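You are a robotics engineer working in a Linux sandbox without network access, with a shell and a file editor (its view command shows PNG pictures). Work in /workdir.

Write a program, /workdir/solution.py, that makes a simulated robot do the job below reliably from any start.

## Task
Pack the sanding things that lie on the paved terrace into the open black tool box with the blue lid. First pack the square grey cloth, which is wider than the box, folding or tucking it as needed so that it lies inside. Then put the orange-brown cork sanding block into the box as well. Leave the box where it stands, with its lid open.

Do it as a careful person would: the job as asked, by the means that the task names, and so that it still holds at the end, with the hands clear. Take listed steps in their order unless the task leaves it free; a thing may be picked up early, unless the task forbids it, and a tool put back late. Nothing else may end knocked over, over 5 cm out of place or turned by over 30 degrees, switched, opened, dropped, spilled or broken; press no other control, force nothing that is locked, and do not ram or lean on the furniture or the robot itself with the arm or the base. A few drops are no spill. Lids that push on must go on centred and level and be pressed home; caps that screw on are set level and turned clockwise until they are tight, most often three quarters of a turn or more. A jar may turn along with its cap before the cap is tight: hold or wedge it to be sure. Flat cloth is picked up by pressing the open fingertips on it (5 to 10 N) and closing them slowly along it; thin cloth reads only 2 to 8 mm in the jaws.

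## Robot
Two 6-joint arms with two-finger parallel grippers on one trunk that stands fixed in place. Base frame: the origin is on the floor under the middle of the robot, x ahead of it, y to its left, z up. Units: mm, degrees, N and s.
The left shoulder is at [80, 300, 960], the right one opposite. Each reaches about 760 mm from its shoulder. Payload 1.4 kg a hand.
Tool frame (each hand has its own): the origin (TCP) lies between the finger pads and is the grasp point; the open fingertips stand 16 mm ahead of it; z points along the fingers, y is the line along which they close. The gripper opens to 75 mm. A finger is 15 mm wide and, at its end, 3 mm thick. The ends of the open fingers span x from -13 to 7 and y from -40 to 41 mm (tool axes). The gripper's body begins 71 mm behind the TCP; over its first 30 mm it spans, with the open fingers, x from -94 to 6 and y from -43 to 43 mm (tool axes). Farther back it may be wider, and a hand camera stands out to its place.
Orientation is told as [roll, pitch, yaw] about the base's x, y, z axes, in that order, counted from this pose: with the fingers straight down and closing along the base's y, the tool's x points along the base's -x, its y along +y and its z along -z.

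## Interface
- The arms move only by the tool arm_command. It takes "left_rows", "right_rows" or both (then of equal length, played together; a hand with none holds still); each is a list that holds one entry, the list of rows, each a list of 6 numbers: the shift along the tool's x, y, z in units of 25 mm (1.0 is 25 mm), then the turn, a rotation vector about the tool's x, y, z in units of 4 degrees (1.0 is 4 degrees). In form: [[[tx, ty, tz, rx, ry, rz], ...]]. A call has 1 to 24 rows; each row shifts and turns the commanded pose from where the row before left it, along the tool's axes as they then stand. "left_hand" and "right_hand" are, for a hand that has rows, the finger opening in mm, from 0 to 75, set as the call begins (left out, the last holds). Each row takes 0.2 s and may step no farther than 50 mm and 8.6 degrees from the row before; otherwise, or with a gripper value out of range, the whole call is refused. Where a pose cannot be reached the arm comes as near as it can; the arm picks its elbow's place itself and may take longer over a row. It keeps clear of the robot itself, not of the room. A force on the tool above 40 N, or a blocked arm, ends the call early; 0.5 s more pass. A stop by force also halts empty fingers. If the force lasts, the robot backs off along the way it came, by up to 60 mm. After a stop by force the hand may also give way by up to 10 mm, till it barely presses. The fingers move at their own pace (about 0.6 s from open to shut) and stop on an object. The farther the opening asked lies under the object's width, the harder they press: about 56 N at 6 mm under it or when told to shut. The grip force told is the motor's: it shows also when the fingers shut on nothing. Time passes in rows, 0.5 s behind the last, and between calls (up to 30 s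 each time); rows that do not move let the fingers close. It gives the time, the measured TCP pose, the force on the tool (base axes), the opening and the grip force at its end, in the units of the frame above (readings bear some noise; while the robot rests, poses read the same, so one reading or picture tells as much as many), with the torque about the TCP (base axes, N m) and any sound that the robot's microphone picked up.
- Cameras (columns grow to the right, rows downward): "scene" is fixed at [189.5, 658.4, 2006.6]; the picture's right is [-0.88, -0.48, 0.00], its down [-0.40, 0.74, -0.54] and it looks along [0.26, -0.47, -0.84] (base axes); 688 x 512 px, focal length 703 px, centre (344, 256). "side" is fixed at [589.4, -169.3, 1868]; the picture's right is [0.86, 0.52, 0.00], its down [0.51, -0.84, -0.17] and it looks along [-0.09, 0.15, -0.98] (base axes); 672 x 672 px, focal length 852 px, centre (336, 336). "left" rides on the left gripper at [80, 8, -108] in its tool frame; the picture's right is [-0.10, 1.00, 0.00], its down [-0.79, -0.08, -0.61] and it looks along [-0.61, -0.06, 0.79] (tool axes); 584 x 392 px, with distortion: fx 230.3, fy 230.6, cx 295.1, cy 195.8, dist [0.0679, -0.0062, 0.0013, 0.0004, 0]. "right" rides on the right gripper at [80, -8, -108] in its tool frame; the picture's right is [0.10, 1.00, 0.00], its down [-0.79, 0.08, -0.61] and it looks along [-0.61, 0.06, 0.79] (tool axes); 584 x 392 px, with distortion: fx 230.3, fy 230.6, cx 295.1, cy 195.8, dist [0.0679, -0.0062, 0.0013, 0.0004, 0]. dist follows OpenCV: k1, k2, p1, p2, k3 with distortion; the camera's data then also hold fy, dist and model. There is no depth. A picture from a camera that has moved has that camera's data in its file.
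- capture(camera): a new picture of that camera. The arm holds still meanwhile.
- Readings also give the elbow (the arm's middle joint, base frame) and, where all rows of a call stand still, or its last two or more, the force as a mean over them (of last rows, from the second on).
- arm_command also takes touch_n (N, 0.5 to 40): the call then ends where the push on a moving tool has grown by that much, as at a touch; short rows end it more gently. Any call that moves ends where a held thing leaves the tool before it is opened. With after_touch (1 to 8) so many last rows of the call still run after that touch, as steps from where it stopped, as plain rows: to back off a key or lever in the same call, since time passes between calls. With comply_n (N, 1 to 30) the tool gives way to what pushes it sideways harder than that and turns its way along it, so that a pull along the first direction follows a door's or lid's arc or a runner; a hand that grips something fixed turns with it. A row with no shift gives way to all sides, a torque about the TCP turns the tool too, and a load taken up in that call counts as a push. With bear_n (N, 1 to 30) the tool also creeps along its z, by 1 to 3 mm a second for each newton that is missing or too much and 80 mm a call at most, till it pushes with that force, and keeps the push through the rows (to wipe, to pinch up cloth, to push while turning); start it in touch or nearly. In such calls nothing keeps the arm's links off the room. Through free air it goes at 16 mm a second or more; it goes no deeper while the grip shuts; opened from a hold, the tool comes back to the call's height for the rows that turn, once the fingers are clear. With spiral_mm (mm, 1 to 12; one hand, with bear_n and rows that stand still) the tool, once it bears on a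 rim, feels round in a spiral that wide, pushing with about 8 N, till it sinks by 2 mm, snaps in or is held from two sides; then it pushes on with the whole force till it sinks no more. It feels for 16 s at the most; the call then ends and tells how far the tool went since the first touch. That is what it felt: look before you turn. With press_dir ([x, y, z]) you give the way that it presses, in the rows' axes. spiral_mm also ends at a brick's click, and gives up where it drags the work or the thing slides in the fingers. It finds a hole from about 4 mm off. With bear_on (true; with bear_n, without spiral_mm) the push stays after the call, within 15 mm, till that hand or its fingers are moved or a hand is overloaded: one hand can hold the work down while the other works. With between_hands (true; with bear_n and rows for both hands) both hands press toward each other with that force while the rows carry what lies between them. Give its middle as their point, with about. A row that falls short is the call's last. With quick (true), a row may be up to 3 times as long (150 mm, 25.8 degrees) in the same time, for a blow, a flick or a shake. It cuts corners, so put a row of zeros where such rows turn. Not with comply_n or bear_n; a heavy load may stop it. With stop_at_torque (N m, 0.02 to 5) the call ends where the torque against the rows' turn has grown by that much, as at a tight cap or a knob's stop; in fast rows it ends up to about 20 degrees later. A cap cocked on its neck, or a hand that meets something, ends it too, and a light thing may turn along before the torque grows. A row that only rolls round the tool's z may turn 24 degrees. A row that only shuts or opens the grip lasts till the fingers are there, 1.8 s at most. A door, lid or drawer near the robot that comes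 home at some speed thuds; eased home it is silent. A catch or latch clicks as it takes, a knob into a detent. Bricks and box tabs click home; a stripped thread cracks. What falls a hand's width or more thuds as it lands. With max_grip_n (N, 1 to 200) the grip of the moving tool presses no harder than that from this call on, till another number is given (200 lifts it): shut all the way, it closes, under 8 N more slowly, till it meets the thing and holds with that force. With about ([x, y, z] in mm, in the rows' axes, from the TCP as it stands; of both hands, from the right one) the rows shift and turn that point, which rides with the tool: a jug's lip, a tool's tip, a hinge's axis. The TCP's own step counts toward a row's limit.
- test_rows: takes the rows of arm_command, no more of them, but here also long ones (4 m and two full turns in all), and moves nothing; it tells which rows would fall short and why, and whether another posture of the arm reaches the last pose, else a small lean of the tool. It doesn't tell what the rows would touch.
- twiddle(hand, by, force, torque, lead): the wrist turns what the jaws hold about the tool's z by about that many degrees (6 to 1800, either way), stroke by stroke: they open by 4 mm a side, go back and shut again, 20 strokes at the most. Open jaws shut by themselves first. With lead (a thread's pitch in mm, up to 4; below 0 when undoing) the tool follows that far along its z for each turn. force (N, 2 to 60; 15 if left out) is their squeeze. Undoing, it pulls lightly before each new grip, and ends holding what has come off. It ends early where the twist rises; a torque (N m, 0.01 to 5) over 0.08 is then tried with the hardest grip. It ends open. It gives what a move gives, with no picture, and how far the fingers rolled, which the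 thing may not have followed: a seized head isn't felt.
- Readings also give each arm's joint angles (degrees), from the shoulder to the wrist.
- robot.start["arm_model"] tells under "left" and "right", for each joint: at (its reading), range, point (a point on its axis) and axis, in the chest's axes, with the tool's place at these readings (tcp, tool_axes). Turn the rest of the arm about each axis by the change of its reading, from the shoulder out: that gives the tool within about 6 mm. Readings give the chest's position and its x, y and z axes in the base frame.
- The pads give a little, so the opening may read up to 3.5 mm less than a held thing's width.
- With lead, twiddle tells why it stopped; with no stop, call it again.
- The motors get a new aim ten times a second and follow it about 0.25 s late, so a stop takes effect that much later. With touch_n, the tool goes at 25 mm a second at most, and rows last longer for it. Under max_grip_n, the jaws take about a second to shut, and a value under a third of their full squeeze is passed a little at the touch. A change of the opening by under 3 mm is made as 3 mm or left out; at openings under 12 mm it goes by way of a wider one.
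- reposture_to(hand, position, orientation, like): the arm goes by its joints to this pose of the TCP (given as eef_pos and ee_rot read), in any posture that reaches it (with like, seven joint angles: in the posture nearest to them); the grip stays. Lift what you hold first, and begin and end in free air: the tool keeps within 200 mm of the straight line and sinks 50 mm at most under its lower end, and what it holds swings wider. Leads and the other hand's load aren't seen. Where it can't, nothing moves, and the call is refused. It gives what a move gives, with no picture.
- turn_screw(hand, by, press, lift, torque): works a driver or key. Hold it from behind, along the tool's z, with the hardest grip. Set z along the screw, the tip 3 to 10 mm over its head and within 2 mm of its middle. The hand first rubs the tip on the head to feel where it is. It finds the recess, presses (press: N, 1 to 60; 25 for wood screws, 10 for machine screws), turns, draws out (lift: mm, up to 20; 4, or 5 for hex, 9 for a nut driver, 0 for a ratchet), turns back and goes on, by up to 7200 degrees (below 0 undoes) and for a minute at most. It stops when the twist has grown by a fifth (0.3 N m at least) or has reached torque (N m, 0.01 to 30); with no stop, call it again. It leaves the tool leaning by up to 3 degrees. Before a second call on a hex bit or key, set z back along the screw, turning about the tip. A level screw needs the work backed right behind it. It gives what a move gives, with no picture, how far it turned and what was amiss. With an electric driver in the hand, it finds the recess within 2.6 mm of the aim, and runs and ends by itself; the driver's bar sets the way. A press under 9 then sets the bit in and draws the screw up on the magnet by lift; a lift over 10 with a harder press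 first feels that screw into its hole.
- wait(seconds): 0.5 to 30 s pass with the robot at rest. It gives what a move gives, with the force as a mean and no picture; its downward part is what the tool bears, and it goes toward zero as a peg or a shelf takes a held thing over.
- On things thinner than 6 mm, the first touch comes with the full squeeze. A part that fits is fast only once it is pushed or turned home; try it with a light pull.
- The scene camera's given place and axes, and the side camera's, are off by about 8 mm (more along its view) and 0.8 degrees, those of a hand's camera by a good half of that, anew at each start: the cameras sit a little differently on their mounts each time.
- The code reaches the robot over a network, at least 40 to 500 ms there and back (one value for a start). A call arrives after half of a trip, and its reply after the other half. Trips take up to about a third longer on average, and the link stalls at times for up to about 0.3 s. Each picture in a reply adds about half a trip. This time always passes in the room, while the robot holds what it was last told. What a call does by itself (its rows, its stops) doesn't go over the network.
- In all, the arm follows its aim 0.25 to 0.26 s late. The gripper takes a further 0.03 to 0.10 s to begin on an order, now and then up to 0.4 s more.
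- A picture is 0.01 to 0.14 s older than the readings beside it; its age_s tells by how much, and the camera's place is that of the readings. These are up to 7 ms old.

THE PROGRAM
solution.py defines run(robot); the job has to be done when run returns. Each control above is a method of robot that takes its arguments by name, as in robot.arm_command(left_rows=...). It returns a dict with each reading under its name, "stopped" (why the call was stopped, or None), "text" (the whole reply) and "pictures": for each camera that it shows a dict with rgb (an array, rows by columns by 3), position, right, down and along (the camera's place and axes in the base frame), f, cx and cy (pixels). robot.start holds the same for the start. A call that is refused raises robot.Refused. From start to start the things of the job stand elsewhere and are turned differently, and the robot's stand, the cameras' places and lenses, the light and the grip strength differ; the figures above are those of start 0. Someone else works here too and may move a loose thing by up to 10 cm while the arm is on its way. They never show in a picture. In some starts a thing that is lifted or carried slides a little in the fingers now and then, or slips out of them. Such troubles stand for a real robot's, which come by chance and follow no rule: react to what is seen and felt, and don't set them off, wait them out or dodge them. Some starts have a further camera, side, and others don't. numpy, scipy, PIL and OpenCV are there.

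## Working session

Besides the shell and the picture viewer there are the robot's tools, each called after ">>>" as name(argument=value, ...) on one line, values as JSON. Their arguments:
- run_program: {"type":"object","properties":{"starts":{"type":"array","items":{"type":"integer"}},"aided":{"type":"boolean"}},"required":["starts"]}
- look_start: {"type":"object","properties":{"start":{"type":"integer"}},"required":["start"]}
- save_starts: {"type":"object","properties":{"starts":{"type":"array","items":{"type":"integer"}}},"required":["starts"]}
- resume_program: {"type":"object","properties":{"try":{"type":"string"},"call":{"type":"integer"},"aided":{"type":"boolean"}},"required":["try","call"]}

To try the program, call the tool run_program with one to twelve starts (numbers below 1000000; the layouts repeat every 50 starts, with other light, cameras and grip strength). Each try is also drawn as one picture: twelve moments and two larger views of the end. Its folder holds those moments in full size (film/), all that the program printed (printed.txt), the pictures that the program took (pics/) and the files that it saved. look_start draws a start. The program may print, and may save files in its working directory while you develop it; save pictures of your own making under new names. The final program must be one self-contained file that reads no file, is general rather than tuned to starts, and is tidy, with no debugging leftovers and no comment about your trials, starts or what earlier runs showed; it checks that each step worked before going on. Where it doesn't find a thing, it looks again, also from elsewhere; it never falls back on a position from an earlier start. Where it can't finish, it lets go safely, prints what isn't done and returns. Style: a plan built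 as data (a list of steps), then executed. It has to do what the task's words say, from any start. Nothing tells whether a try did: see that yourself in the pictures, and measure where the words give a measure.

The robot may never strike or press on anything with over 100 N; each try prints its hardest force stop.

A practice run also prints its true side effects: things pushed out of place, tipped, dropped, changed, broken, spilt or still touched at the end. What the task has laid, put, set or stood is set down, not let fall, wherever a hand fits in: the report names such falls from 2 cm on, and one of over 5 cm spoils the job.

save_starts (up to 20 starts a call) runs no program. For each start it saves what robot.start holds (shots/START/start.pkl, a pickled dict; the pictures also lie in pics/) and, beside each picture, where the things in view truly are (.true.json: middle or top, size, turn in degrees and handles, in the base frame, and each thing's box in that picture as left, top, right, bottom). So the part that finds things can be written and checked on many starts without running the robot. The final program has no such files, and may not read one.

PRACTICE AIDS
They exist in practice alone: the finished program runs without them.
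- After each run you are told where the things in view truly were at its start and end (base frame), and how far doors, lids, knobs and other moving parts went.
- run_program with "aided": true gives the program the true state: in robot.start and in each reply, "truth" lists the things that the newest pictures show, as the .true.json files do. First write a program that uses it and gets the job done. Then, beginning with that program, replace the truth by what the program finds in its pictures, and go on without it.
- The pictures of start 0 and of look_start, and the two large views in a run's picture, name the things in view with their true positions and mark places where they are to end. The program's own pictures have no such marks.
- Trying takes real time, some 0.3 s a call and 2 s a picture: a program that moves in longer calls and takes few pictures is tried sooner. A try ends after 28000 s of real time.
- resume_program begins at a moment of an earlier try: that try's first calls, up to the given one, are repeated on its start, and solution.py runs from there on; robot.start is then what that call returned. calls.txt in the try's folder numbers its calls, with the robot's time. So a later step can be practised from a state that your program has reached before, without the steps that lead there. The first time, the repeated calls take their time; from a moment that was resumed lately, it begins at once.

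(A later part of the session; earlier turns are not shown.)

```bash
cd /workdir; cat src/c_pictures.py src/d_looks.py
```

```text
# ---------------------------------------------------------------- pictures

def ramp(value, zero, one):
    return np.clip((value - zero) / (one - zero), 0, 1)


def blur(image, sigma):
    return cv2.GaussianBlur(np.asarray(image, np.float32), (0, 0), sigma)


def grow(mask, pixels):
    disc = cv2.getStructuringElement(cv2.MORPH_ELLIPSE, (2 * pixels + 1,) * 2)
    return cv2.dilate(mask.astype(np.uint8), disc) > 0


def sample(image, pixels):
    """The image's values at these pixels; 0 outside it."""
    grid = pixels.reshape(-1, pixels.shape[-2], 2).astype(np.float32)
    values = cv2.remap(np.asarray(image, np.float32), grid, None, cv2.INTER_LINEAR)
    return values.reshape(pixels.shape[:-1] + image.shape[2:])


def patches(mask, least):
    """The mask's connected parts of at least that many pixels, largest first."""
    labels, _ = ndimage.label(mask)
    sizes = np.bincount(labels.ravel())
    return [labels == i for i in np.argsort(-sizes) if i and sizes[i] >= least]


class Solid:
    """A convex shape, for its outline in a picture and for what it hides."""

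    def __init__(self, corners, spacing=8.0):
        hull = ConvexHull(corners)
        self.corners = corners[hull.vertices]
        self.faces = np.unique(hull.equations.round(4), axis=0)
        marks = []
        for i, triangle in enumerate(hull.simplices):
            for k, j in enumerate(hull.neighbors[i]):
                sides = hull.equations[[i, j], :3]
                if j < i or sides[0] @ sides[1] > 0.9999:
                    continue
                a, b = corners[np.delete(triangle, k)]
                count = int(norm(b - a) / spacing + 0.5)
                marks += [[a + (b - a) * (n + 0.5) / count, (b - a) / norm(b - a), *sides]
                          for n in range(count)]
        self.marks = np.array(marks)

    def outline(self, eye):
        """Points on the outline seen from the eye, and the way outward from each."""
        point, along, one, other = np.moveaxis(self.marks, 1, 0)
        on = ((eye - point) * one).sum(1) * ((eye - point) * other).sum(1) < 0
        out = np.cross(along, eye - point)
        out *= (np.sign((out * (one + other)).sum(1)) / norm(out))[:, None]
        return point[on], out[on]

    def hides(self, eye, points):
        start = eye @ self.faces[:, :3].T + self.faces[:, 3]
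        rate = (points - eye) @ self.faces[:, :3].T + 1e-9
        enter = np.where(rate < 0, -start / rate, 0).max(-1)
        leave = np.where(rate > 0, -start / rate, 1).min(-1)
        return np.maximum(enter, 0) < np.minimum(leave, 0.99)


TUB_SHAPE = Solid(np.vstack([rounded_rectangle(*(TUB[:2] - 4.5), 11, 2),
                             rounded_rectangle(*TUB[:2], 11, TUB[2])]))
LID_SHAPE = Solid((np.vstack([rounded_rectangle(*(LID[:2] - inset), 16 - inset, HINGE[2] + z)
                              for inset, z in ((0, 2), (2.5, LID[2] - 13), (6, LID[2] - 4),
                                               (15, LID[2]))])
                   - HINGE) @ Box.LID_TURN.T + HINGE)


class View:
    """One picture with its camera; free marks the pixels that the robot does not cover."""

    def __init__(self, picture):
        self.rgb = np.asarray(picture["rgb"], np.float32)
        self.eye = np.array(picture["position"], float)
        self.axes = np.array([picture[k] for k in ("right", "down", "along")], float).T
        self.focal = np.array([picture["f"], picture.get("fy", picture["f"])])
        self.centre = np.array([picture["cx"], picture["cy"]]) - 0.5
        self.distortion = np.array(picture.get("dist", np.zeros(5)), float)
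        self.free = np.ones(self.rgb.shape[:2], bool)
        self.shade = np.log(self.rgb.mean(2) + 8)
        red, green, blue = np.moveaxis(np.log(blur(self.rgb, 0.7) + 8), 2, 0)
        self.tint = np.dstack([red - blue, green - (red + blue) / 2])
        grey = norm(self.tint * [1, 3]) < 0.35
        black = grey & (self.shade < np.percentile(self.shade[grey], 25))
        self.tint -= np.median(self.tint[black], 0)
        self.blueness = ramp(-self.tint[..., 0], 0.1, 0.55)
        self.blue = grow(~grow(self.blueness < 0.4, 6), 6)
        self.orange = self.tint[..., 0] / np.interp(np.exp(green), [160, 210, 260], [1, 0.82, 0.52])
        self.corkness = ramp(self.orange, 0.33, 0.5) * (abs(self.tint[..., 1] - 0.08) < 0.1)
        self.dark = self.shade < np.percentile(self.shade, 75) - 0.3

    def lens(self, local):
        """Pixels of points given in the camera's own axes."""
        ahead = np.maximum(local[..., 2], 1e-3 + norm(local[..., :2]) / 2.2)
        x, y = local[..., 0] / ahead, local[..., 1] / ahead
        k1, k2, p1, p2, k3 = self.distortion
        r = x * x + y * y
        gain = 1 + r * (k1 + r * (k2 + r * k3))
        return self.centre + self.focal * np.stack(
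            [x * gain + 2 * p1 * x * y + p2 * (r + 2 * x * x),
             y * gain + 2 * p2 * x * y + p1 * (r + 2 * y * y)], -1)

    def project(self, points):
        return self.lens((points - self.eye) @ self.axes)

    def ray(self, pixel):
        flat = (np.array([[pixel]], float) - self.centre) / self.focal
        return self.axes @ np.r_[cv2.undistortPoints(flat, np.eye(3), self.distortion).ravel(), 1]

    def on_level(self, pixel, z):
        ray = self.ray(pixel)
        return self.eye + ray * (z - self.eye[2]) / min(ray[2], -1e-3)

    def paint(self, corners):
        """The pixels that a convex shape covers."""
        mask = np.zeros(self.free.shape, np.uint8)
        outline = cv2.convexHull(np.round(self.project(corners) * 8).astype(np.int32))
        return cv2.fillConvexPoly(mask, outline, 1, shift=3) > 0

    def blank_balls(self, centres, radii):
        mask = self.free.astype(np.uint8)
        sizes = radii * self.focal[0] / norm(centres - self.eye)
        for (u, v), size in zip(self.project(centres), sizes):
            cv2.circle(mask, (int(u), int(v)), int(size), 0, -1)
        self.free = mask > 0

    def moved(self, fix):
        """The same picture with the camera shifted and turned (a rotation vector)."""
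        view = copy.copy(self)
        view.eye, view.axes = self.eye + fix[:3], from_rotvec(fix[3:]) @ self.axes
        return view

    def into(self, origin, axes):
        """The same picture with the camera given in another frame."""
        view = copy.copy(self)
        view.eye, view.axes = (self.eye - origin) @ axes, axes.T @ self.axes
        return view

    def out_of(self, origin, axes):
        return self.into(-origin @ axes, axes.T)

    def seen_by(self, thing):
        return self.into(thing.origin, thing.axes)

    def find_edges(self, feature, points, outward, reach, least):
        """Where the feature falls off near these outline points: point, pixel, normal."""
        pixel = self.project(points)
        across = np.cross(outward, points - self.eye)
        tangent = self.project(points + across / norm(across)[:, None]) - pixel
        normal = tangent[:, ::-1] * [1, -1] / (norm(tangent)[:, None] + 1e-9)
        normal *= np.sign(((self.project(points + outward) - pixel) * normal).sum(1))[:, None]
        if not len(points):
            return points, pixel, normal
        steps, rows = np.arange(-reach - 3, reach + 3.1, 0.5), np.arange(len(points))
        line = pixel[:, None] + steps[:, None] * normal[:, None]

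        def slope(image, sigma):
            return ndimage.gaussian_filter1d(sample(image, line), sigma, 1, 1, mode="nearest")

        usable = ndimage.minimum_filter1d(sample(self.free, line), 9, mode="constant") > 0.99
        fall = -5 * slope(feature, 2.0) * usable * usable[:, [len(steps) // 2]]
        best = np.argmax(fall * np.exp(-0.5 * (steps / reach) ** 2), 1)
        good = fall[rows, best] > least
        change = norm(slope(self.rgb, 1.4))
        best = np.argmax((change * (abs(steps - steps[best, None]) <= 2))[:, 1:-1], 1) + 1
        before, peak, after = (change[rows, best + k] for k in (-1, 0, 1))
        good &= (peak > before) & (peak > after)
        offset = steps[best] + 0.25 * (after - before) / (abs(2 * peak - before - after) + 1e-6)
        return points[good], (pixel + offset[:, None] * normal)[good], normal[good]


def edge_misfit(view, points, pixels, normals):
    return ((view.project(points) - pixels) * normals).sum(1)


# ---------------------------------------------------------------- rigid things in pictures

class Look:
    """How a rigid thing shows in a picture. Views are given in the thing's own frame."""

    reaches = (14, 9, 5, 3)                      # pixels within which edges are sought

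    def first_guess(self, view, cover):
        return np.zeros(6)

    def register(self, view, cover):
        """Corrects the camera's pose, known with this covariance, until the outline fits.

        Returns the correction and its covariance, or None where the outline isn't there.
        """
        fix, prior = self.first_guess(view, cover), np.linalg.inv(cover)
        for reach in self.reaches:
            edges = self.edges(view.moved(fix), reach)
            for _ in range(4):
                misfit = edge_misfit(view.moved(fix), *edges)
                slopes = np.array([edge_misfit(view.moved(fix + step), *edges) - misfit
                                   for step in 1e-4 * np.eye(6)]) / 1e-4
                weighted = slopes / (reach ** 2 + 9 * misfit ** 2)
                weight = prior + weighted @ slopes.T
                fix = fix - np.linalg.solve(weight, weighted @ misfit + prior @ fix)
        if (abs(misfit) < 1.5).sum() < max(30, 0.6 * len(misfit)) or fix @ prior @ fix > 60:
            return None
        return fix, np.linalg.inv(weight)

    def fit(self, view, thing):
        """Shifts and turns a level thing until it fits: by areas, then by edges."""
        pose = thing.pose()
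        simplex = pose + np.vstack([np.zeros(3), np.diag([20, 20, 0.12])])
        pose = minimize(lambda p: -self.match(view.seen_by(thing.at(p))), pose,
                        method="Nelder-Mead", options={"initial_simplex": simplex, "maxfev": 70}).x
        for reach in (8, 4):
            edges = self.edges(view.seen_by(thing.at(pose)), reach)
            if len(edges[0]) > 20:
                pose = least_squares(lambda p: edge_misfit(view.seen_by(thing.at(p)), *edges), pose,
                                     loss="cauchy", f_scale=reach / 3, x_scale=[1, 1, 0.005]).x
        return thing.at(pose)


class FingerLook(Look):
    """The dark tips of the open fingers."""

    tips = [Solid(finger_pieces(OPEN, side)[0], 2.5) for side in (-1, 1)]

    def edges(self, view, reach):
        points, outward = (np.vstack(part) for part in
                           zip(*(tip.outline(view.eye) for tip in self.tips)))
        keep = points[:, 2] > -13
        return view.find_edges(-view.shade, points[keep], outward[keep], reach, 0.15)


class BoxLook(Look):
    """The blue lid and the black tub."""

    reaches = (30, 20, 12, 7, 4, 3)

    def edges(self, view, reach):
        found = []
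        for shape, other, feature in ((LID_SHAPE, TUB_SHAPE, view.blueness),
                                      (TUB_SHAPE, LID_SHAPE, -view.shade)):
            points, outward = shape.outline(view.eye)
            beyond = view.eye + 3 * (points + 6 * outward - view.eye)
            keep = ~other.hides(view.eye, beyond if shape is TUB_SHAPE else points)
            keep &= points[:, 2] > 10
            found.append(view.find_edges(feature, points[keep], outward[keep], reach, 0.2))
        return [np.concatenate(part) for part in zip(*found)]

    def match(self, view):
        """How well blue and black lie where they should, up to 1."""
        lid = view.paint(LID_SHAPE.corners)
        tub = view.paint(TUB_SHAPE.corners) & ~lid & view.free
        wrong = ((lid & ~view.blue & view.free).sum() + (view.blue & ~lid).sum()
                 + 0.5 * (tub & ~view.dark).sum())
        right = (lid & view.blue).sum() + 0.1 * (tub & view.dark).sum()
        return right / (right + wrong + 1)

    def first_guess(self, view, cover):
        if np.trace(cover[3:, 3:]) < (2 * DEG) ** 2:
            return np.zeros(6)
        simplex = np.vstack([np.zeros(3), 0.08 * np.eye(3)])
        swing = minimize(lambda w: -self.match(view.moved(np.r_[0, 0, 0, w])), simplex[0],
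                         method="Nelder-Mead", options={"initial_simplex": simplex, "maxfev": 60}).x
        return np.r_[0, 0, 0, swing]

    def find(self, view, known=None):
        """The box as this camera, given in the base frame, sees it; or None."""
        if known and self.match(view.seen_by(known)) > 0.75:
            return self.fit(view, known)
        guesses, lid_middle = [], LID_SHAPE.corners.mean(0)
        for patch in patches(view.blue, 1500)[:2]:
            seen = view.on_level(ndimage.center_of_mass(patch)[::-1], TERRACE + lid_middle[2])
            ring = [Box(*(seen - turn(2, yaw) @ lid_middle)[:2], yaw)
                    for yaw in np.arange(0, 360, 8) * DEG]
            scores = np.array([self.match(view.seen_by(box)) for box in ring])
            peaks = scores >= ndimage.maximum_filter1d(scores, 5, mode="wrap")
            guesses += [self.fit(view, ring[i]) for i in np.argsort(-scores * peaks)[:3]]
        return best_of(guesses, lambda box: self.match(view.seen_by(box)), 0.5)


class BlockLook(Look):
    """The cork block, lying so that it has these half sizes."""

    def __init__(self, half):
        self.half = half
        self.shape = Solid(np.vstack([rounded_rectangle(*half[:2], 3, z)
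                                      for z in (0, 2 * half[2])]), 3.0)

    def edges(self, view, reach):
        return view.find_edges(view.corkness, *self.shape.outline(view.eye), reach, 0.25)

    def match(self, view):
        """How well the cork colour fills the outline and ends there, up to 1."""
        inner = view.paint(self.shape.corners) & view.free
        around = view.paint(block_corners(self.half, 16)) & view.free & ~inner
        return view.corkness[inner].sum() / (inner.sum() + view.corkness[around].sum() + 30)


FINGER_LOOK, BOX_LOOK = FingerLook(), BoxLook()
BLOCK_LOOKS = [BlockLook(BLOCK[order]) for order in ([0, 1, 2], [0, 2, 1], [1, 2, 0])]


class Block(Placed):
    def __init__(self, x, y, yaw, z, look):
        super().__init__(x, y, yaw, z)
        self.look, self.half = look, look.half


def best_of(candidates, score, least):
    best = max(candidates, key=score, default=None)
    return best if best and score(best) > least else None


def behind_box(view, box, within=False):
    """The view without what the box hides of the terrace, or of its own inside."""
    own, view = view.seen_by(box), copy.copy(view)
    shown = own.paint(rounded_rectangle(*TUB[:2], 11, TUB[2])) if within else ~own.paint(
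        TUB_SHAPE.corners)
    view.free = view.free & shown & ~own.paint(LID_SHAPE.corners)
    return view


def find_block(view, box):
    """The block as this camera sees it, on the terrace or in the box; or None."""
    rated = []
    speckle = abs(view.shade - blur(view.shade, 2))
    for patch in patches(blur(view.corkness, 1.5) > 0.75, 150):
        pixel = ndimage.center_of_mass(patch)[::-1]
        within = box.depth_within(view.on_level(pixel, TERRACE + TUB[2])) > 0
        level = TERRACE + TUB_FLOOR * within
        if (not in_workspace(view.on_level(pixel, level)) or np.median(speckle[patch]) < 0.02
                or not 0.45 < np.median(view.orange[patch]) < 0.72):
            continue
        shown = behind_box(view, box, within)
        for look, odds in zip(BLOCK_LOOKS, (0, -0.12, -0.12)):
            x, y, _ = view.on_level(pixel, level + look.half[2])
            ring = [Block(x, y, yaw, level, look) for yaw in np.arange(0, 180, 15) * DEG]
            guess = best_of(ring, lambda block: look.match(shown.seen_by(block)), 0.2)
            if guess:
                block = look.fit(shown, guess)
                rated.append((look.match(shown.seen_by(block)) + odds, block))
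    best = best_of(rated, lambda entry: entry[0], 0.55)
```

```bash
cd /workdir; cat src/e_cloth.py src/f_belief.py src/g_arm.py
```

```text
# ---------------------------------------------------------------- the cloth in pictures

CELL = 4.0
CELLS = xyz(*np.meshgrid(np.arange(200, 960, CELL), np.arange(-900, 900, CELL)), TERRACE + 5)

Cloth = namedtuple("Cloth", "middle flat")


def cloth_colour(view):
    """How much each pixel has the cloth's cool, light grey, from 0 to 1."""
    warmth, green = np.moveaxis(blur(view.tint, 1.5), 2, 0)
    light = view.shade - np.percentile(view.shade[view.free], 85)
    return (ramp(warmth, 0.0, -0.025) * ramp(warmth, -0.19, -0.14) * ramp(abs(green), 0.035, 0.02)
            * ramp(light, -1.15, -0.9))


def terrace_maps(views, box):
    """Maps over CELLS: the cloth's colour, smoothness, and how well each cell was seen."""
    total = 0
    for view in views:
        pixels, rays = view.project(CELLS), view.eye - CELLS
        shade = sample(blur(view.shade, 0.9), pixels)
        rough = blur(abs(blur(shade, 0.6) - blur(shade, 1.6)), 1.3)
        shown = ~grow(~behind_box(view, box).free, 3)
        weight = sample(shown, pixels) * rays[..., 2] * (400 / norm(rays)) ** 2 / 400
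        total += weight * np.array([sample(cloth_colour(view), pixels), ramp(rough, 0.014, 0.007),
                                    np.ones_like(rough)])
    return total[0] / (total[2] + 1e-6), total[1] / (total[2] + 1e-6), total[2]


def find_flat_cloth(views, box):
    """The middle of the smooth grey square, and a score up to 1."""
    colour, smooth, weight = terrace_maps(views, box)
    evidence = (colour * (0.6 + 1.4 * smooth) - 0.8) / 1.2 * (weight > 0.02)
    around = xyz(*np.meshgrid(*[np.arange(-56, 57) * CELL] * 2), 0)
    scores = []
    for yaw in np.arange(0, 90, 10) * DEG:
        beyond = abs(around @ turn(2, yaw)).max(-1) - CLOTH_SIDE / 2
        square = (beyond < -8) - 1.0 * ((beyond > 0) & (beyond < 25))
        scores.append(cv2.filter2D(evidence, -1, square / (square > 0).sum(),
                                   borderType=cv2.BORDER_CONSTANT))
    score = np.max(scores, 0) * in_workspace(CELLS) / 1.3
    return CELLS[score == score.max()][0], score.max()


# ---------------------------------------------------------------- what is known

class Belief:
    """The places of things and the errors of joints and cameras, in one Kalman filter."""

    def __init__(self):
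        self.slots, self.mean, self.cover = {}, np.zeros(0), np.zeros((0, 0))

    def __getitem__(self, name):
        return self.mean[self.slots[name]]

    def assume(self, name, value, spread):
        """Starts these numbers anew, independent of all the others."""
        if name not in self.slots:
            self.slots[name] = len(self.mean) + np.arange(len(spread))
            self.mean, self.cover = (np.pad(a, (0, len(spread))) for a in (self.mean, self.cover))
        slot = self.slots[name]
        self.mean[slot] = value
        self.cover[slot] = self.cover[:, slot] = 0
        self.cover[slot, slot] = np.square(spread)

    def absorb(self, predict, look, play):
        """Learns from a picture; predict gives its view in the thing's frame, as now believed."""
        view, mean, slopes = predict(), self.mean, []
        for step in 1e-4 * np.eye(len(mean)):
            self.mean = mean + step
            other = predict()
            slopes.append(np.r_[other.eye - view.eye, to_rotvec(other.axes @ view.axes.T)] / 1e-4)
        self.mean, slopes = mean, np.array(slopes)
        before = slopes.T @ self.cover @ slopes + np.diag(play ** 2)
        found = look.register(view, before)
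        if found:
            fix, after = found
            gain = self.cover @ slopes @ np.linalg.inv(before)
            self.mean = mean + gain @ fix
            self.cover = self.cover - gain @ (before - after) @ gain.T
            self.last = fix  #DBG
        return bool(found)


# ---------------------------------------------------------------- moving an arm

JOINT_TRAVEL = np.array([450, 450, 350, 220, 160, 80])      # mm a radian, roughly
FRICTION_LAG = np.array([0.22, 0.58, 0.45, 0.35, 0.4, 0.33]) * DEG
ARM_ERROR = np.r_[np.array([0, -0.95, 0.9, 0.4, 0, 0, 1, -0.3, 0.7]) * DEG, -2, 0, 0]
ARM_SPREAD = np.r_[np.array([0.6, 0.5, 0.5, 2.5, 2, 2.2, 0.3, 0.3, 0.3]) * DEG, 2.5, 2.5, 2.5]
MOUNT_SPREAD = np.repeat([4.0, 0.45 * DEG], 3)
ARM_PLAY = np.repeat([1.0, 0.25 * DEG], 3)
STEADY = np.repeat([0.5, 0.05 * DEG], 3)


class Trouble(Exception):
    """A step did not work out; it may be tried again."""


def between(a, b, count):
    """Even steps from a to b, without a, along a new last axis but one."""
    share = np.linspace(0, 1, count + 1)[1:, None]
    return np.asarray(a)[..., None, :] * (1 - share) + np.asarray(b)[..., None, :] * share


class Arm:
    """Commands one arm. aim is its commanded pose; trim is how far that leads the posture."""

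    def __init__(self, robot, name, belief):
        self.robot, self.name, self.belief, self.reading = robot, name, belief, robot.start
        self.motors = Kinematics(robot.start["arm_model"][name],
                                 np.array(robot.start["chest position"]))
        self.side = np.sign(self.motors.base[1])
        self.rest = np.array([75 * self.side, -8, 100, 58, 0, 0]) * DEG
        self.aim, self.trim, self.box_views = self.read_pose(), np.zeros(6), 0
        belief.assume(name + " joints", ARM_ERROR, ARM_SPREAD)
        belief.assume(name, 0, MOUNT_SPREAD)
        self.develop(robot.start["pictures"][name])

    @property
    def kin(self):
        return self.motors.corrected(self.belief[self.name + " joints"])

    def read_pose(self):
        turned = Rotation.from_euler("xyz", self.reading[self.name + "_ee_rot"], degrees=True)
        return np.array(self.reading[self.name + "_eef_pos"]), turned.as_matrix() @ FINGERS_DOWN

    def posture(self):
        return self.motors.solve(*self.read_pose())[0]

    def pose(self):
        return self.kin.pose(self.posture())

    def width(self):
        return self.reading[self.name + "_gripper_width"]

    def balls(self, opening=OPEN):
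        return hand_balls(opening, 8 * self.side)

    def play(self, poses, opening=None, **options):
        """Sends the poses as rows."""
        if opening is not None:
            options[self.name + "_hand"] = float(opening)
        for first in range(0, len(poses), 24):
            rows, aim = [], self.aim
            for tcp, axes in poses[first:first + 24]:
                rows.append(np.r_[(tcp - aim[0]) @ aim[1] / 25,
                                  to_rotvec(aim[1].T @ axes) / (4 * DEG)].tolist())
                aim = tcp, axes
            self.reading = self.robot.arm_command(**{self.name + "_rows": [rows]}, **options)
            self.aim = aim
            stopped = self.reading["stopped"] or "short" in self.reading["text"] and "out of reach"
            if stopped:
                print(self.reading["text"].split("chest axes")[1])  #DBG
                self.take_aim()
                raise Trouble(f"the {self.name} arm stopped: {stopped}")

    def take_aim(self):
        """Makes the aim known again after the robot has changed it by itself."""
        try:
            self.aim, self.trim = self.read_pose(), np.zeros(6)
            self.reading = self.robot.reposture_to(
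                hand=self.name, position=list(self.reading[self.name + "_eef_pos"]),
                orientation=list(self.reading[self.name + "_ee_rot"]),
                like=list(self.reading[self.name + "_joint angles"]))
        except self.robot.Refused as e:
            print('refused', e)  #DBG
            pass

    def hold(self, rows, opening=None, **options):
        self.play([self.aim] * rows, opening, **options)

    def follow(self, postures, pace=1.0, **options):
        """Moves through these postures on straight lines of the joints, leading their friction."""
        knots = np.vstack([self.posture(), postures])
        fine = np.vstack([knots[:1], *between(knots[:-1], knots[1:], 200)])
        tcp, axes = self.motors.pose(fine)
        twist = norm(to_rotvec(np.swapaxes(axes[:-1], 1, 2) @ axes[1:]))
        rows = np.r_[0, np.cumsum(np.maximum(norm(np.diff(tcp, axis=0)) / 36, twist / (6 * DEG)))]
        count = int(rows[-1] / pace) + 1
        marks = np.r_[0, np.arange(count) + 0.5, count] / count * rows[-1]
        path = fine[np.minimum(np.searchsorted(rows, marks), len(fine) - 1)]
        lead = FRICTION_LAG * np.tanh(np.diff(path, axis=0) / (0.08 * DEG)) + self.trim
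        self.play(list(zip(*self.motors.pose(path[1:] + lead))), **options)

    def settle(self, q, within=2.0):
        """Trims the command until the soft joints come to this posture; returns the miss."""
        for _ in range(2):
            if norm(self.kin.pose(q)[0] - self.pose()[0]) > within:
                print('      settle', self.kin.pose(q)[0] - self.pose()[0], (q - self.posture()) / DEG)  #DBG
                self.trim = np.clip(self.trim + 0.6 * (q - self.posture()), -0.7 * DEG, 0.7 * DEG)
                self.follow(q)
        return norm(self.kin.pose(q)[0] - self.pose()[0])

    def develop(self, picture):
        """Keeps the picture as a view in the tool frame; the fingertips show how the camera sits."""
        self.sight = View(picture).into(*self.read_pose())
        if self.width() > OPEN - 1:
            self.belief.absorb(self.view_in_tool, FINGER_LOOK, STEADY)
        hand = [self.view_in_tool().paint(piece) for piece in hand_pieces(self.width())]
        self.sight.free = ~grow(np.any(hand, 0), 3)

    def view_in_tool(self):
        return self.sight.moved(self.belief[self.name])

    def view(self):
        """The last picture, as long as the arm has not moved."""
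        return self.view_in_tool().out_of(*self.pose())

    def look(self):
        self.develop(self.robot.capture(camera=self.name)["pictures"][self.name])
        self.box_views += self.belief.absorb(
            lambda: self.view().seen_by(Box(*self.belief["box"])), BOX_LOOK, ARM_PLAY)
        print('   look', self.box_views, self.belief.last / [1, 1, 1, DEG, DEG, DEG], self.belief["box"] / [1, 1, DEG])  #DBG
        return self.view()
```

```bash
cd /workdir; cat src/h_plan.py src/i_scene.py
```

```text
# ---------------------------------------------------------------- planning motions

CLUTTER_TOP = TERRACE + 115.0
TRAVEL_HEIGHT = TERRACE + 205.0
TIP_CORNERS = lattice([-7, 7], [-40, 40], [FINGERTIP])
RIM = np.vstack([lattice(np.linspace(-1, 1, 7) * TUB[0], [-TUB[1], TUB[1]], [TUB[2] + 2]),
                 lattice([-TUB[0], TUB[0]], [0], [TUB[2] + 2])])
BOX_MARKS = np.vstack([RIM, lattice([-210, 0, 210], [150], [330])])
APPROACH = np.array([0, 32, 65])
BERTH_RANGES = [([-160, -60, 2, yaw - 0.9, -0.6, -0.35], [160, 60, 30, yaw + 0.9, 0.6, 0.35])
                for yaw in np.arange(4) * np.pi / 2]

Held = namedtuple("Held", "half origin axes")        # the block's frame in the tool's


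def held_balls(held):
    """Balls in the tool frame that cover the held block."""
    inner = lattice(*(np.linspace(15 - h, h - 15, round(h / 15)) for h in held.half))
    return np.vstack([balls(points @ held.axes.T + held.origin, radius) for points, radius in
                      ((inner + UP * held.half, 17), (block_corners(held.half), 2))])


def hanging_cloth(length):
    """Balls, from the TCP, that cover a cloth hanging down by that much."""
    return balls(xyz(0, 0, [-55, 95 - length, 50 - length]), [25, 55, 40])


class Planner:
    """Chooses postures and ways for one arm, with what it holds, around the box."""

    def __init__(self, arm, box, opening=OPEN, held=None, hanging=None):
        self.arm, self.kin, self.box, self.hanging = arm, arm.kin, box, hanging
        self.hand = arm.balls(opening) if held is None else np.vstack([arm.balls(opening), held])

    def clearance(self, q):
        centres, radii = self.kin.body(q, self.hand)
        return (self.box.distance(centres) - radii).min(-1)

    def squeeze(self, q, room=35.0):
        """A penalty for slow moves close to the box."""
        gap = self.clearance(q)
        return lack(gap, room) + 20 * lack(gap, room / 3)

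    def crowding(self, q, room=50.0):
        """A penalty for travelling near the box, the things around it or the robot's trunk."""
        centres, radii = self.kin.body(q, self.hand)
        penalty = lack((self.box.distance(centres) - radii).min(-1), room)
        hand, radii = centres[..., -len(self.hand):, :], self.hand[:, 3]
        penalty += lack((hand[..., 2] - radii).min(-1), CLUTTER_TOP + 25)
        for column in (self.kin.base[:2], 0, self.kin.base[:2] * [1, -1]):
            penalty += lack(norm(hand[..., :2] - column).min(-1), 150)
        if self.hanging is not None:
            centres = self.kin.pose(q)[0][..., None, :] + self.hanging[:, :3]
            gaps = np.minimum(self.box.distance(centres), centres[..., 2] - CLUTTER_TOP)
            penalty += lack((gaps - self.hanging[:, 3]).min(-1), 20) / 2
        return penalty

    def near(self, cost, q, span, **effort):
        """The cheapest posture within this span of each joint around q."""
        q = np.clip(q, self.kin.low, self.kin.high)
        return evolve(cost, np.maximum(q - span, self.kin.low), np.minimum(q + span, self.kin.high),
                      **effort)[0]

    def route(self, start, goal):
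        """Postures that lead through free air to the goal."""
        line = between(start, goal, 3)

        def vias(detours):
            return np.clip(line[:2] + detours.reshape(-1, 2, 6), self.kin.low, self.kin.high)

        def cost(detours):
            ends = np.ones((len(detours), 1, 1))
            knots = np.concatenate([start * ends, vias(detours), goal * ends], 1)
            lengths = norm(np.diff(knots, axis=1) * JOINT_TRAVEL)
            rated = self.crowding(between(knots[:, :-1], knots[:, 1:], 10))
            return ((lengths * (1 + rated.mean(-1) / 100)).sum(1) + (lengths ** 2).sum(1) / 1000
                    + rated.max((1, 2)) / 2)

        if self.crowding(between(start, goal, 40)).max() < 50:
            return line
        span = np.tile([0.6, 0.6, 0.7, 0.7, 0.7, 0.9], 2)
        return np.vstack([*vias(evolve(cost, -span, span, first=400, size=50, rounds=45)[0]), goal])

    def climb(self, q, top, extra=lambda tcp: 0):
        """Postures that lead from q, as straight as the box allows, up to this height."""
        path, bottom = [q], self.kin.pose(q)[0][2]
        for z in np.linspace(bottom, top, max(int((top - bottom + 90) / 50), 1))[1:]:
            last, below = path[-1], self.kin.pose(path[-1])[0]

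            def cost(c):
                tcp = self.kin.pose(c)[0]
                return (5 * (tcp[:, 2] - z) ** 2 + 0.2 * norm((tcp - below)[:, :2]) ** 2 + extra(tcp)
                        + self.squeeze(between(last, c, 2)).mean(-1)
                        + 0.02 * norm((c - last) * JOINT_TRAVEL) ** 2)

            path.append(self.near(cost, last, 0.35, first=300, size=50, rounds=35))

    def viewpoint(self, targets, distance, like, likeness=1.0):
        """A posture, rather like the given one, from which the camera looks down on the targets."""
        sight, middle = self.arm.view_in_tool(), targets.mean(0)
        margin = blur(~grow(np.pad(~sight.free[1:-1, 1:-1], 1, constant_values=True), 12), 10)

        def cost(q):
            tcp, axes = self.kin.pose(q)
            eye = tcp + axes @ sight.eye
            shown = sample(margin, sight.project((targets - tcp[:, None]) @ axes))
            shown *= ~self.box_hides(eye[:, None], targets)
            return (3000 * (1 - shown.mean(1)) + (norm(eye - middle) - distance) ** 2 / 40
                    + 1500 * lack(unit(eye - middle)[:, 2], 0.9) + 5 * self.crowding(q)
                    + likeness * norm((q - like) * [300, 300, 300, 300, 300, 300]))

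        return self.near(cost, like, np.array([0.9, 1.2, 1.2, 1.4, 1.3, 2.2]), first=1500, size=60)

    def box_hides(self, eye, points):
        eye, points = self.box.to_own(eye), self.box.to_own(points)
        share = (TUB[2] - points[:, 2]) / np.maximum(eye[..., 2] - points[:, 2], 1)
        at_rim = points + (eye - points) * np.maximum(share, 0)[..., None]
        within = [(abs(p[..., :2]) < TUB[:2]).all(-1) for p in (points, at_rim)]
        return LID_SHAPE.hides(eye, points) | (within[0] != within[1])

    def over(self, point, roll=0.0):
        """A posture with the TCP at the point and the tool as upright as the reach allows."""
        tilts = np.arange(0, 90, 3) * DEG
        q, short = self.kin.solve(point, self.kin.leaning(point, tilts, 0, roll))
        return q[np.argmin(short)]

    def pinch(self, spot):
        """Postures from just under this spot on the cloth up to 45 mm over it, fingertips level."""
        heights = np.array([0, 15, 45])[:, None, None] * UP

        def postures(v):
            place = spot + xyz(v[:, 0], v[:, 1], 0)
            axes = self.kin.leaning(place, 0, 0, v[:, 2]) @ turn(1, v[:, 3])
            return self.kin.solve(place - FINGERTIP * axes[..., 2] + heights, axes)

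        def cost(v):
            q, short = postures(v)
            return ((50 * short ** 2 + self.squeeze(q, 25)).sum(0) + norm(v[:, :2]) ** 2
                    + 60 * v[:, 2] ** 2 + 2000 * (v[:, 3] + 0.15) ** 2)

        best, value = evolve(cost, [-90, -90, -1.9, -0.8], [90, 90, 1.9, 0.5], first=1000, size=60)
        if value > 20000:
            raise Trouble("the cloth lies where the hand can't get at it")
        return postures(best[None])[0][:, 0]

    def cloth_delivery(self, end, length):
        """Postures from where the cloth is let go, near this end of the box, up till it hangs free."""

        def off_centre(tcp):
            wanted = np.clip(50 + 0.55 * (tcp[:, 2] - TERRACE - TUB[2]), 50, TUB[1] - 5)
            depth = self.box.depth_within(tcp)
            return 3 * lack(depth, wanted) + 0.3 * lack(depth, TUB[1])

        def posture(v):
            tcp = self.box.to_base(v[:, :3])
            return self.kin.solve(tcp, self.kin.leaning(tcp, *v[:, 3:].T))

        def cost(v):
            q, short = posture(v)
            return (50 * short ** 2 + self.squeeze(q) + off_centre(self.box.to_base(v[:, :3]))
                    + 0.02 * (v[:, 0] - 95 * end) ** 2 + 0.3 * (v[:, 2] - 70) ** 2
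                    + 100 * norm(v[:, 3:5]) ** 2)

        ranges = [([-160, -60, 70, -0.4, -1.2, roll], [160, 60, 120, 1.3, 1.2, roll + 2.4])
                  for roll in (-2.4, 0)]
        best = evolve_each(cost, ranges, first=1500, size=70, rounds=70)
        return self.climb(posture(best[None])[0][0], TERRACE + TUB[2] + length + 10, off_centre)

    def grasp(self, block, grips):
        """Postures at each grip and on the way to it, their shortfall, and the block in the hand.

        A grip is: which way round, place along the block, fingertip height, pitch and side lean.
        """
        way, along, height, pitch, lean = grips.T
        squared = turn(2, way) @ turn(1, pitch) @ FINGERS_DOWN
        axes = turn(0, lean) @ squared
        tcp = xyz(along * block.half[0], 0,
                  2 * (block.half[2] - BLOCK[2]) + height - (axes[:, 2] @ TIP_CORNERS.T).min(-1))
        back = unit(turn(0, lean)[..., 2] - 0.5 * axes[..., 2])
        line = tcp - 0.6 * FINGERTIP * axes[..., 2] * [0, 1, 0] + APPROACH[:, None, None] * back
        in_tool = np.swapaxes(squared, 1, 2)
        return (*self.kin.solve(block.to_base(line), block.axes @ axes),
                Held(block.half, -(in_tool @ tcp[..., None])[..., 0], in_tool))

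    def rate_grips(self, block, grips):
        line, short, held = self.grasp(block, grips)
        centres, radii = self.kin.body(line[0], self.hand)
        litter = np.minimum(norm((centres - block.origin)[..., :2]) + radii - 85, 60)
        return held, (300 * short[0] ** 2 + 100 * short[1] ** 2 + 3 * self.squeeze(line[:2], 24).max(0)
                      + lack(centres[..., 2] - radii, block.origin[2] + litter).max(-1)
                      + (grips[:, 1:] - [0, 7, 0, 0]) ** 2 @ [1200, 6, 400, 15000])

    def rate_berths(self, held, heap, berths):
        """A berth is where the block is let go: x, y, gap to the floor, yaw, roll and pitch."""
        x, y, gap, yaw, roll, pitch = berths.T
        lying = turn(2, yaw) @ turn(0, roll) @ turn(1, pitch)
        corners = block_corners(held.half) @ np.swapaxes(lying, 1, 2)
        place = self.box.to_base(xyz(x, y, TUB_FLOOR + gap - corners[..., 2].min(1)))
        axes = lying @ np.swapaxes(held.axes, -1, -2)
        q, short = self.kin.solve(place - (axes @ held.origin[..., None])[..., 0], axes)
        fall = gap + np.ptp(corners[..., 2], axis=1) / 2 - held.half[2]
        return q, (300 * short ** 2 + self.squeeze(q) + fall ** 2 + 100 * lack(14, fall)
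                   + 3 * lack(self.box.depth_within(place[:, None] + corners).min(1), 32)
                   + 0.08 * lack(norm((place - heap)[:, :2]), 150))

    def grip_for(self, block, heap):
        """The grip that suits both taking the block up and setting it down beside the heap."""

        def cost(v):
            held, rating = self.rate_grips(block, v[:, :5])
            return rating + self.rate_berths(held, heap, v[:, 5:])[1]

        ranges = [([way, -0.55, 6, -0.85, -0.2, *low], [way, 0.55, 14, 0.6, 0.2, *high])
                  for way in (0, np.pi) for low, high in BERTH_RANGES]
        return evolve_each(cost, ranges, first=1000, size=70, rounds=110)[None, :5]

    def berth_for(self, held, heap):
        """The posture that sets the held block down."""
        best = evolve_each(lambda v: self.rate_berths(held, heap, v)[1], BERTH_RANGES,
                           first=1000, size=60, rounds=60)
        self.dbg = best / [1, 1, 1, DEG, DEG, DEG]  #DBG
        return self.rate_berths(held, heap, best[None])[0][0]


# ---------------------------------------------------------------- looking around

class Scene:
    """The robot's two arms and fixed cameras, and the box between them."""

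    def __init__(self, robot):
        self.robot, self.belief = robot, Belief()
        self.arms = [Arm(robot, name, self.belief) for name in ("left", "right")]
        self.cameras = [name for name in ("side", "scene") if name in robot.start["pictures"]]
        for name in self.cameras:
            self.belief.assume(name, 0, 2 * MOUNT_SPREAD)

    @property
    def box(self):
        return Box(*self.belief["box"]) if "box" in self.belief.slots else None

    def arm_for(self, point):
        return min(self.arms, key=lambda arm: norm(arm.motors.base - point))

    def planner(self, arm, **load):
        return Planner(arm, self.box, **load)

    def travel(self, arm, goal, pace=1.0, **load):
        arm.trim = np.zeros(6)
        arm.follow(self.planner(arm, **load).route(arm.posture(), goal), pace)

    def overview(self, pictures=None):
        """Views of the fixed cameras. Finds the box anew if it isn't where it was."""
        sights = {name: View((pictures or self.robot.capture(camera=name)["pictures"])[name])
                  for name in self.cameras}
        for arm in self.arms:
            centres, radii = arm.kin.body(arm.posture(), arm.balls())
            for sight in sights.values():
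                sight.blank_balls(centres, radii + 20)

        def view(name):
            return sights[name].moved(self.belief[name])

        known = self.box
        seen = [BOX_LOOK.find(view(name), known) for name in self.cameras]
        seen = [box for box in seen if box]
        if seen and (not known or min(box.shift_from(known) for box in seen) > 12):
            print('box anew', seen[0].pose())  #DBG
            self.belief.assume("box", seen[0].pose(), [50, 50, 0.2])
            for name in self.cameras:
                self.belief.absorb(lambda: view(name).seen_by(self.box), BOX_LOOK, STEADY)
        return [view(name) for name in self.cameras]

    def look_at(self, arm, targets, distance, roll=0.0, like=None, likeness=1.0):
        """Takes the hand's camera to where it sees the targets, and returns its view."""
        planner = self.planner(arm)
        if like is None:
            like = planner.over(np.r_[(2 * targets.mean(0) + arm.motors.base)[:2] / 3,
                                      TRAVEL_HEIGHT + 60], roll)
        self.travel(arm, planner.viewpoint(targets, distance, like, likeness))
        return arm.look()

    def calibrate(self, arm):
        """Learns the arm's errors by looking at the box from several postures."""
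        for roll, distance in ((1.2, 430), (-1.2, 400), (0, 330), (0.6, 480), (-0.6, 350)):
            if arm.box_views < 3:
                self.look_at(arm, self.box.to_base(BOX_MARKS), distance, arm.side * roll)
        if arm.box_views < 2:
            raise Trouble(f"the {arm.name} hand's camera does not make out the box")

    def rise(self, arm, **load):
        """Takes the hand up into free air."""
        if arm.pose()[0][2] < TRAVEL_HEIGHT - 30:
            arm.follow(self.planner(arm, **load).climb(arm.posture(), TRAVEL_HEIGHT), 0.5)

    def stow(self, arm):
        if abs(arm.posture() - arm.rest).max() > 0.1:
            self.rise(arm)
            self.travel(arm, arm.rest)

    def take_turn(self, arm):
        """Gives this arm the room over the terrace."""
        for other in self.arms:
            if other is not arm:
                self.stow(other)
        return arm
```

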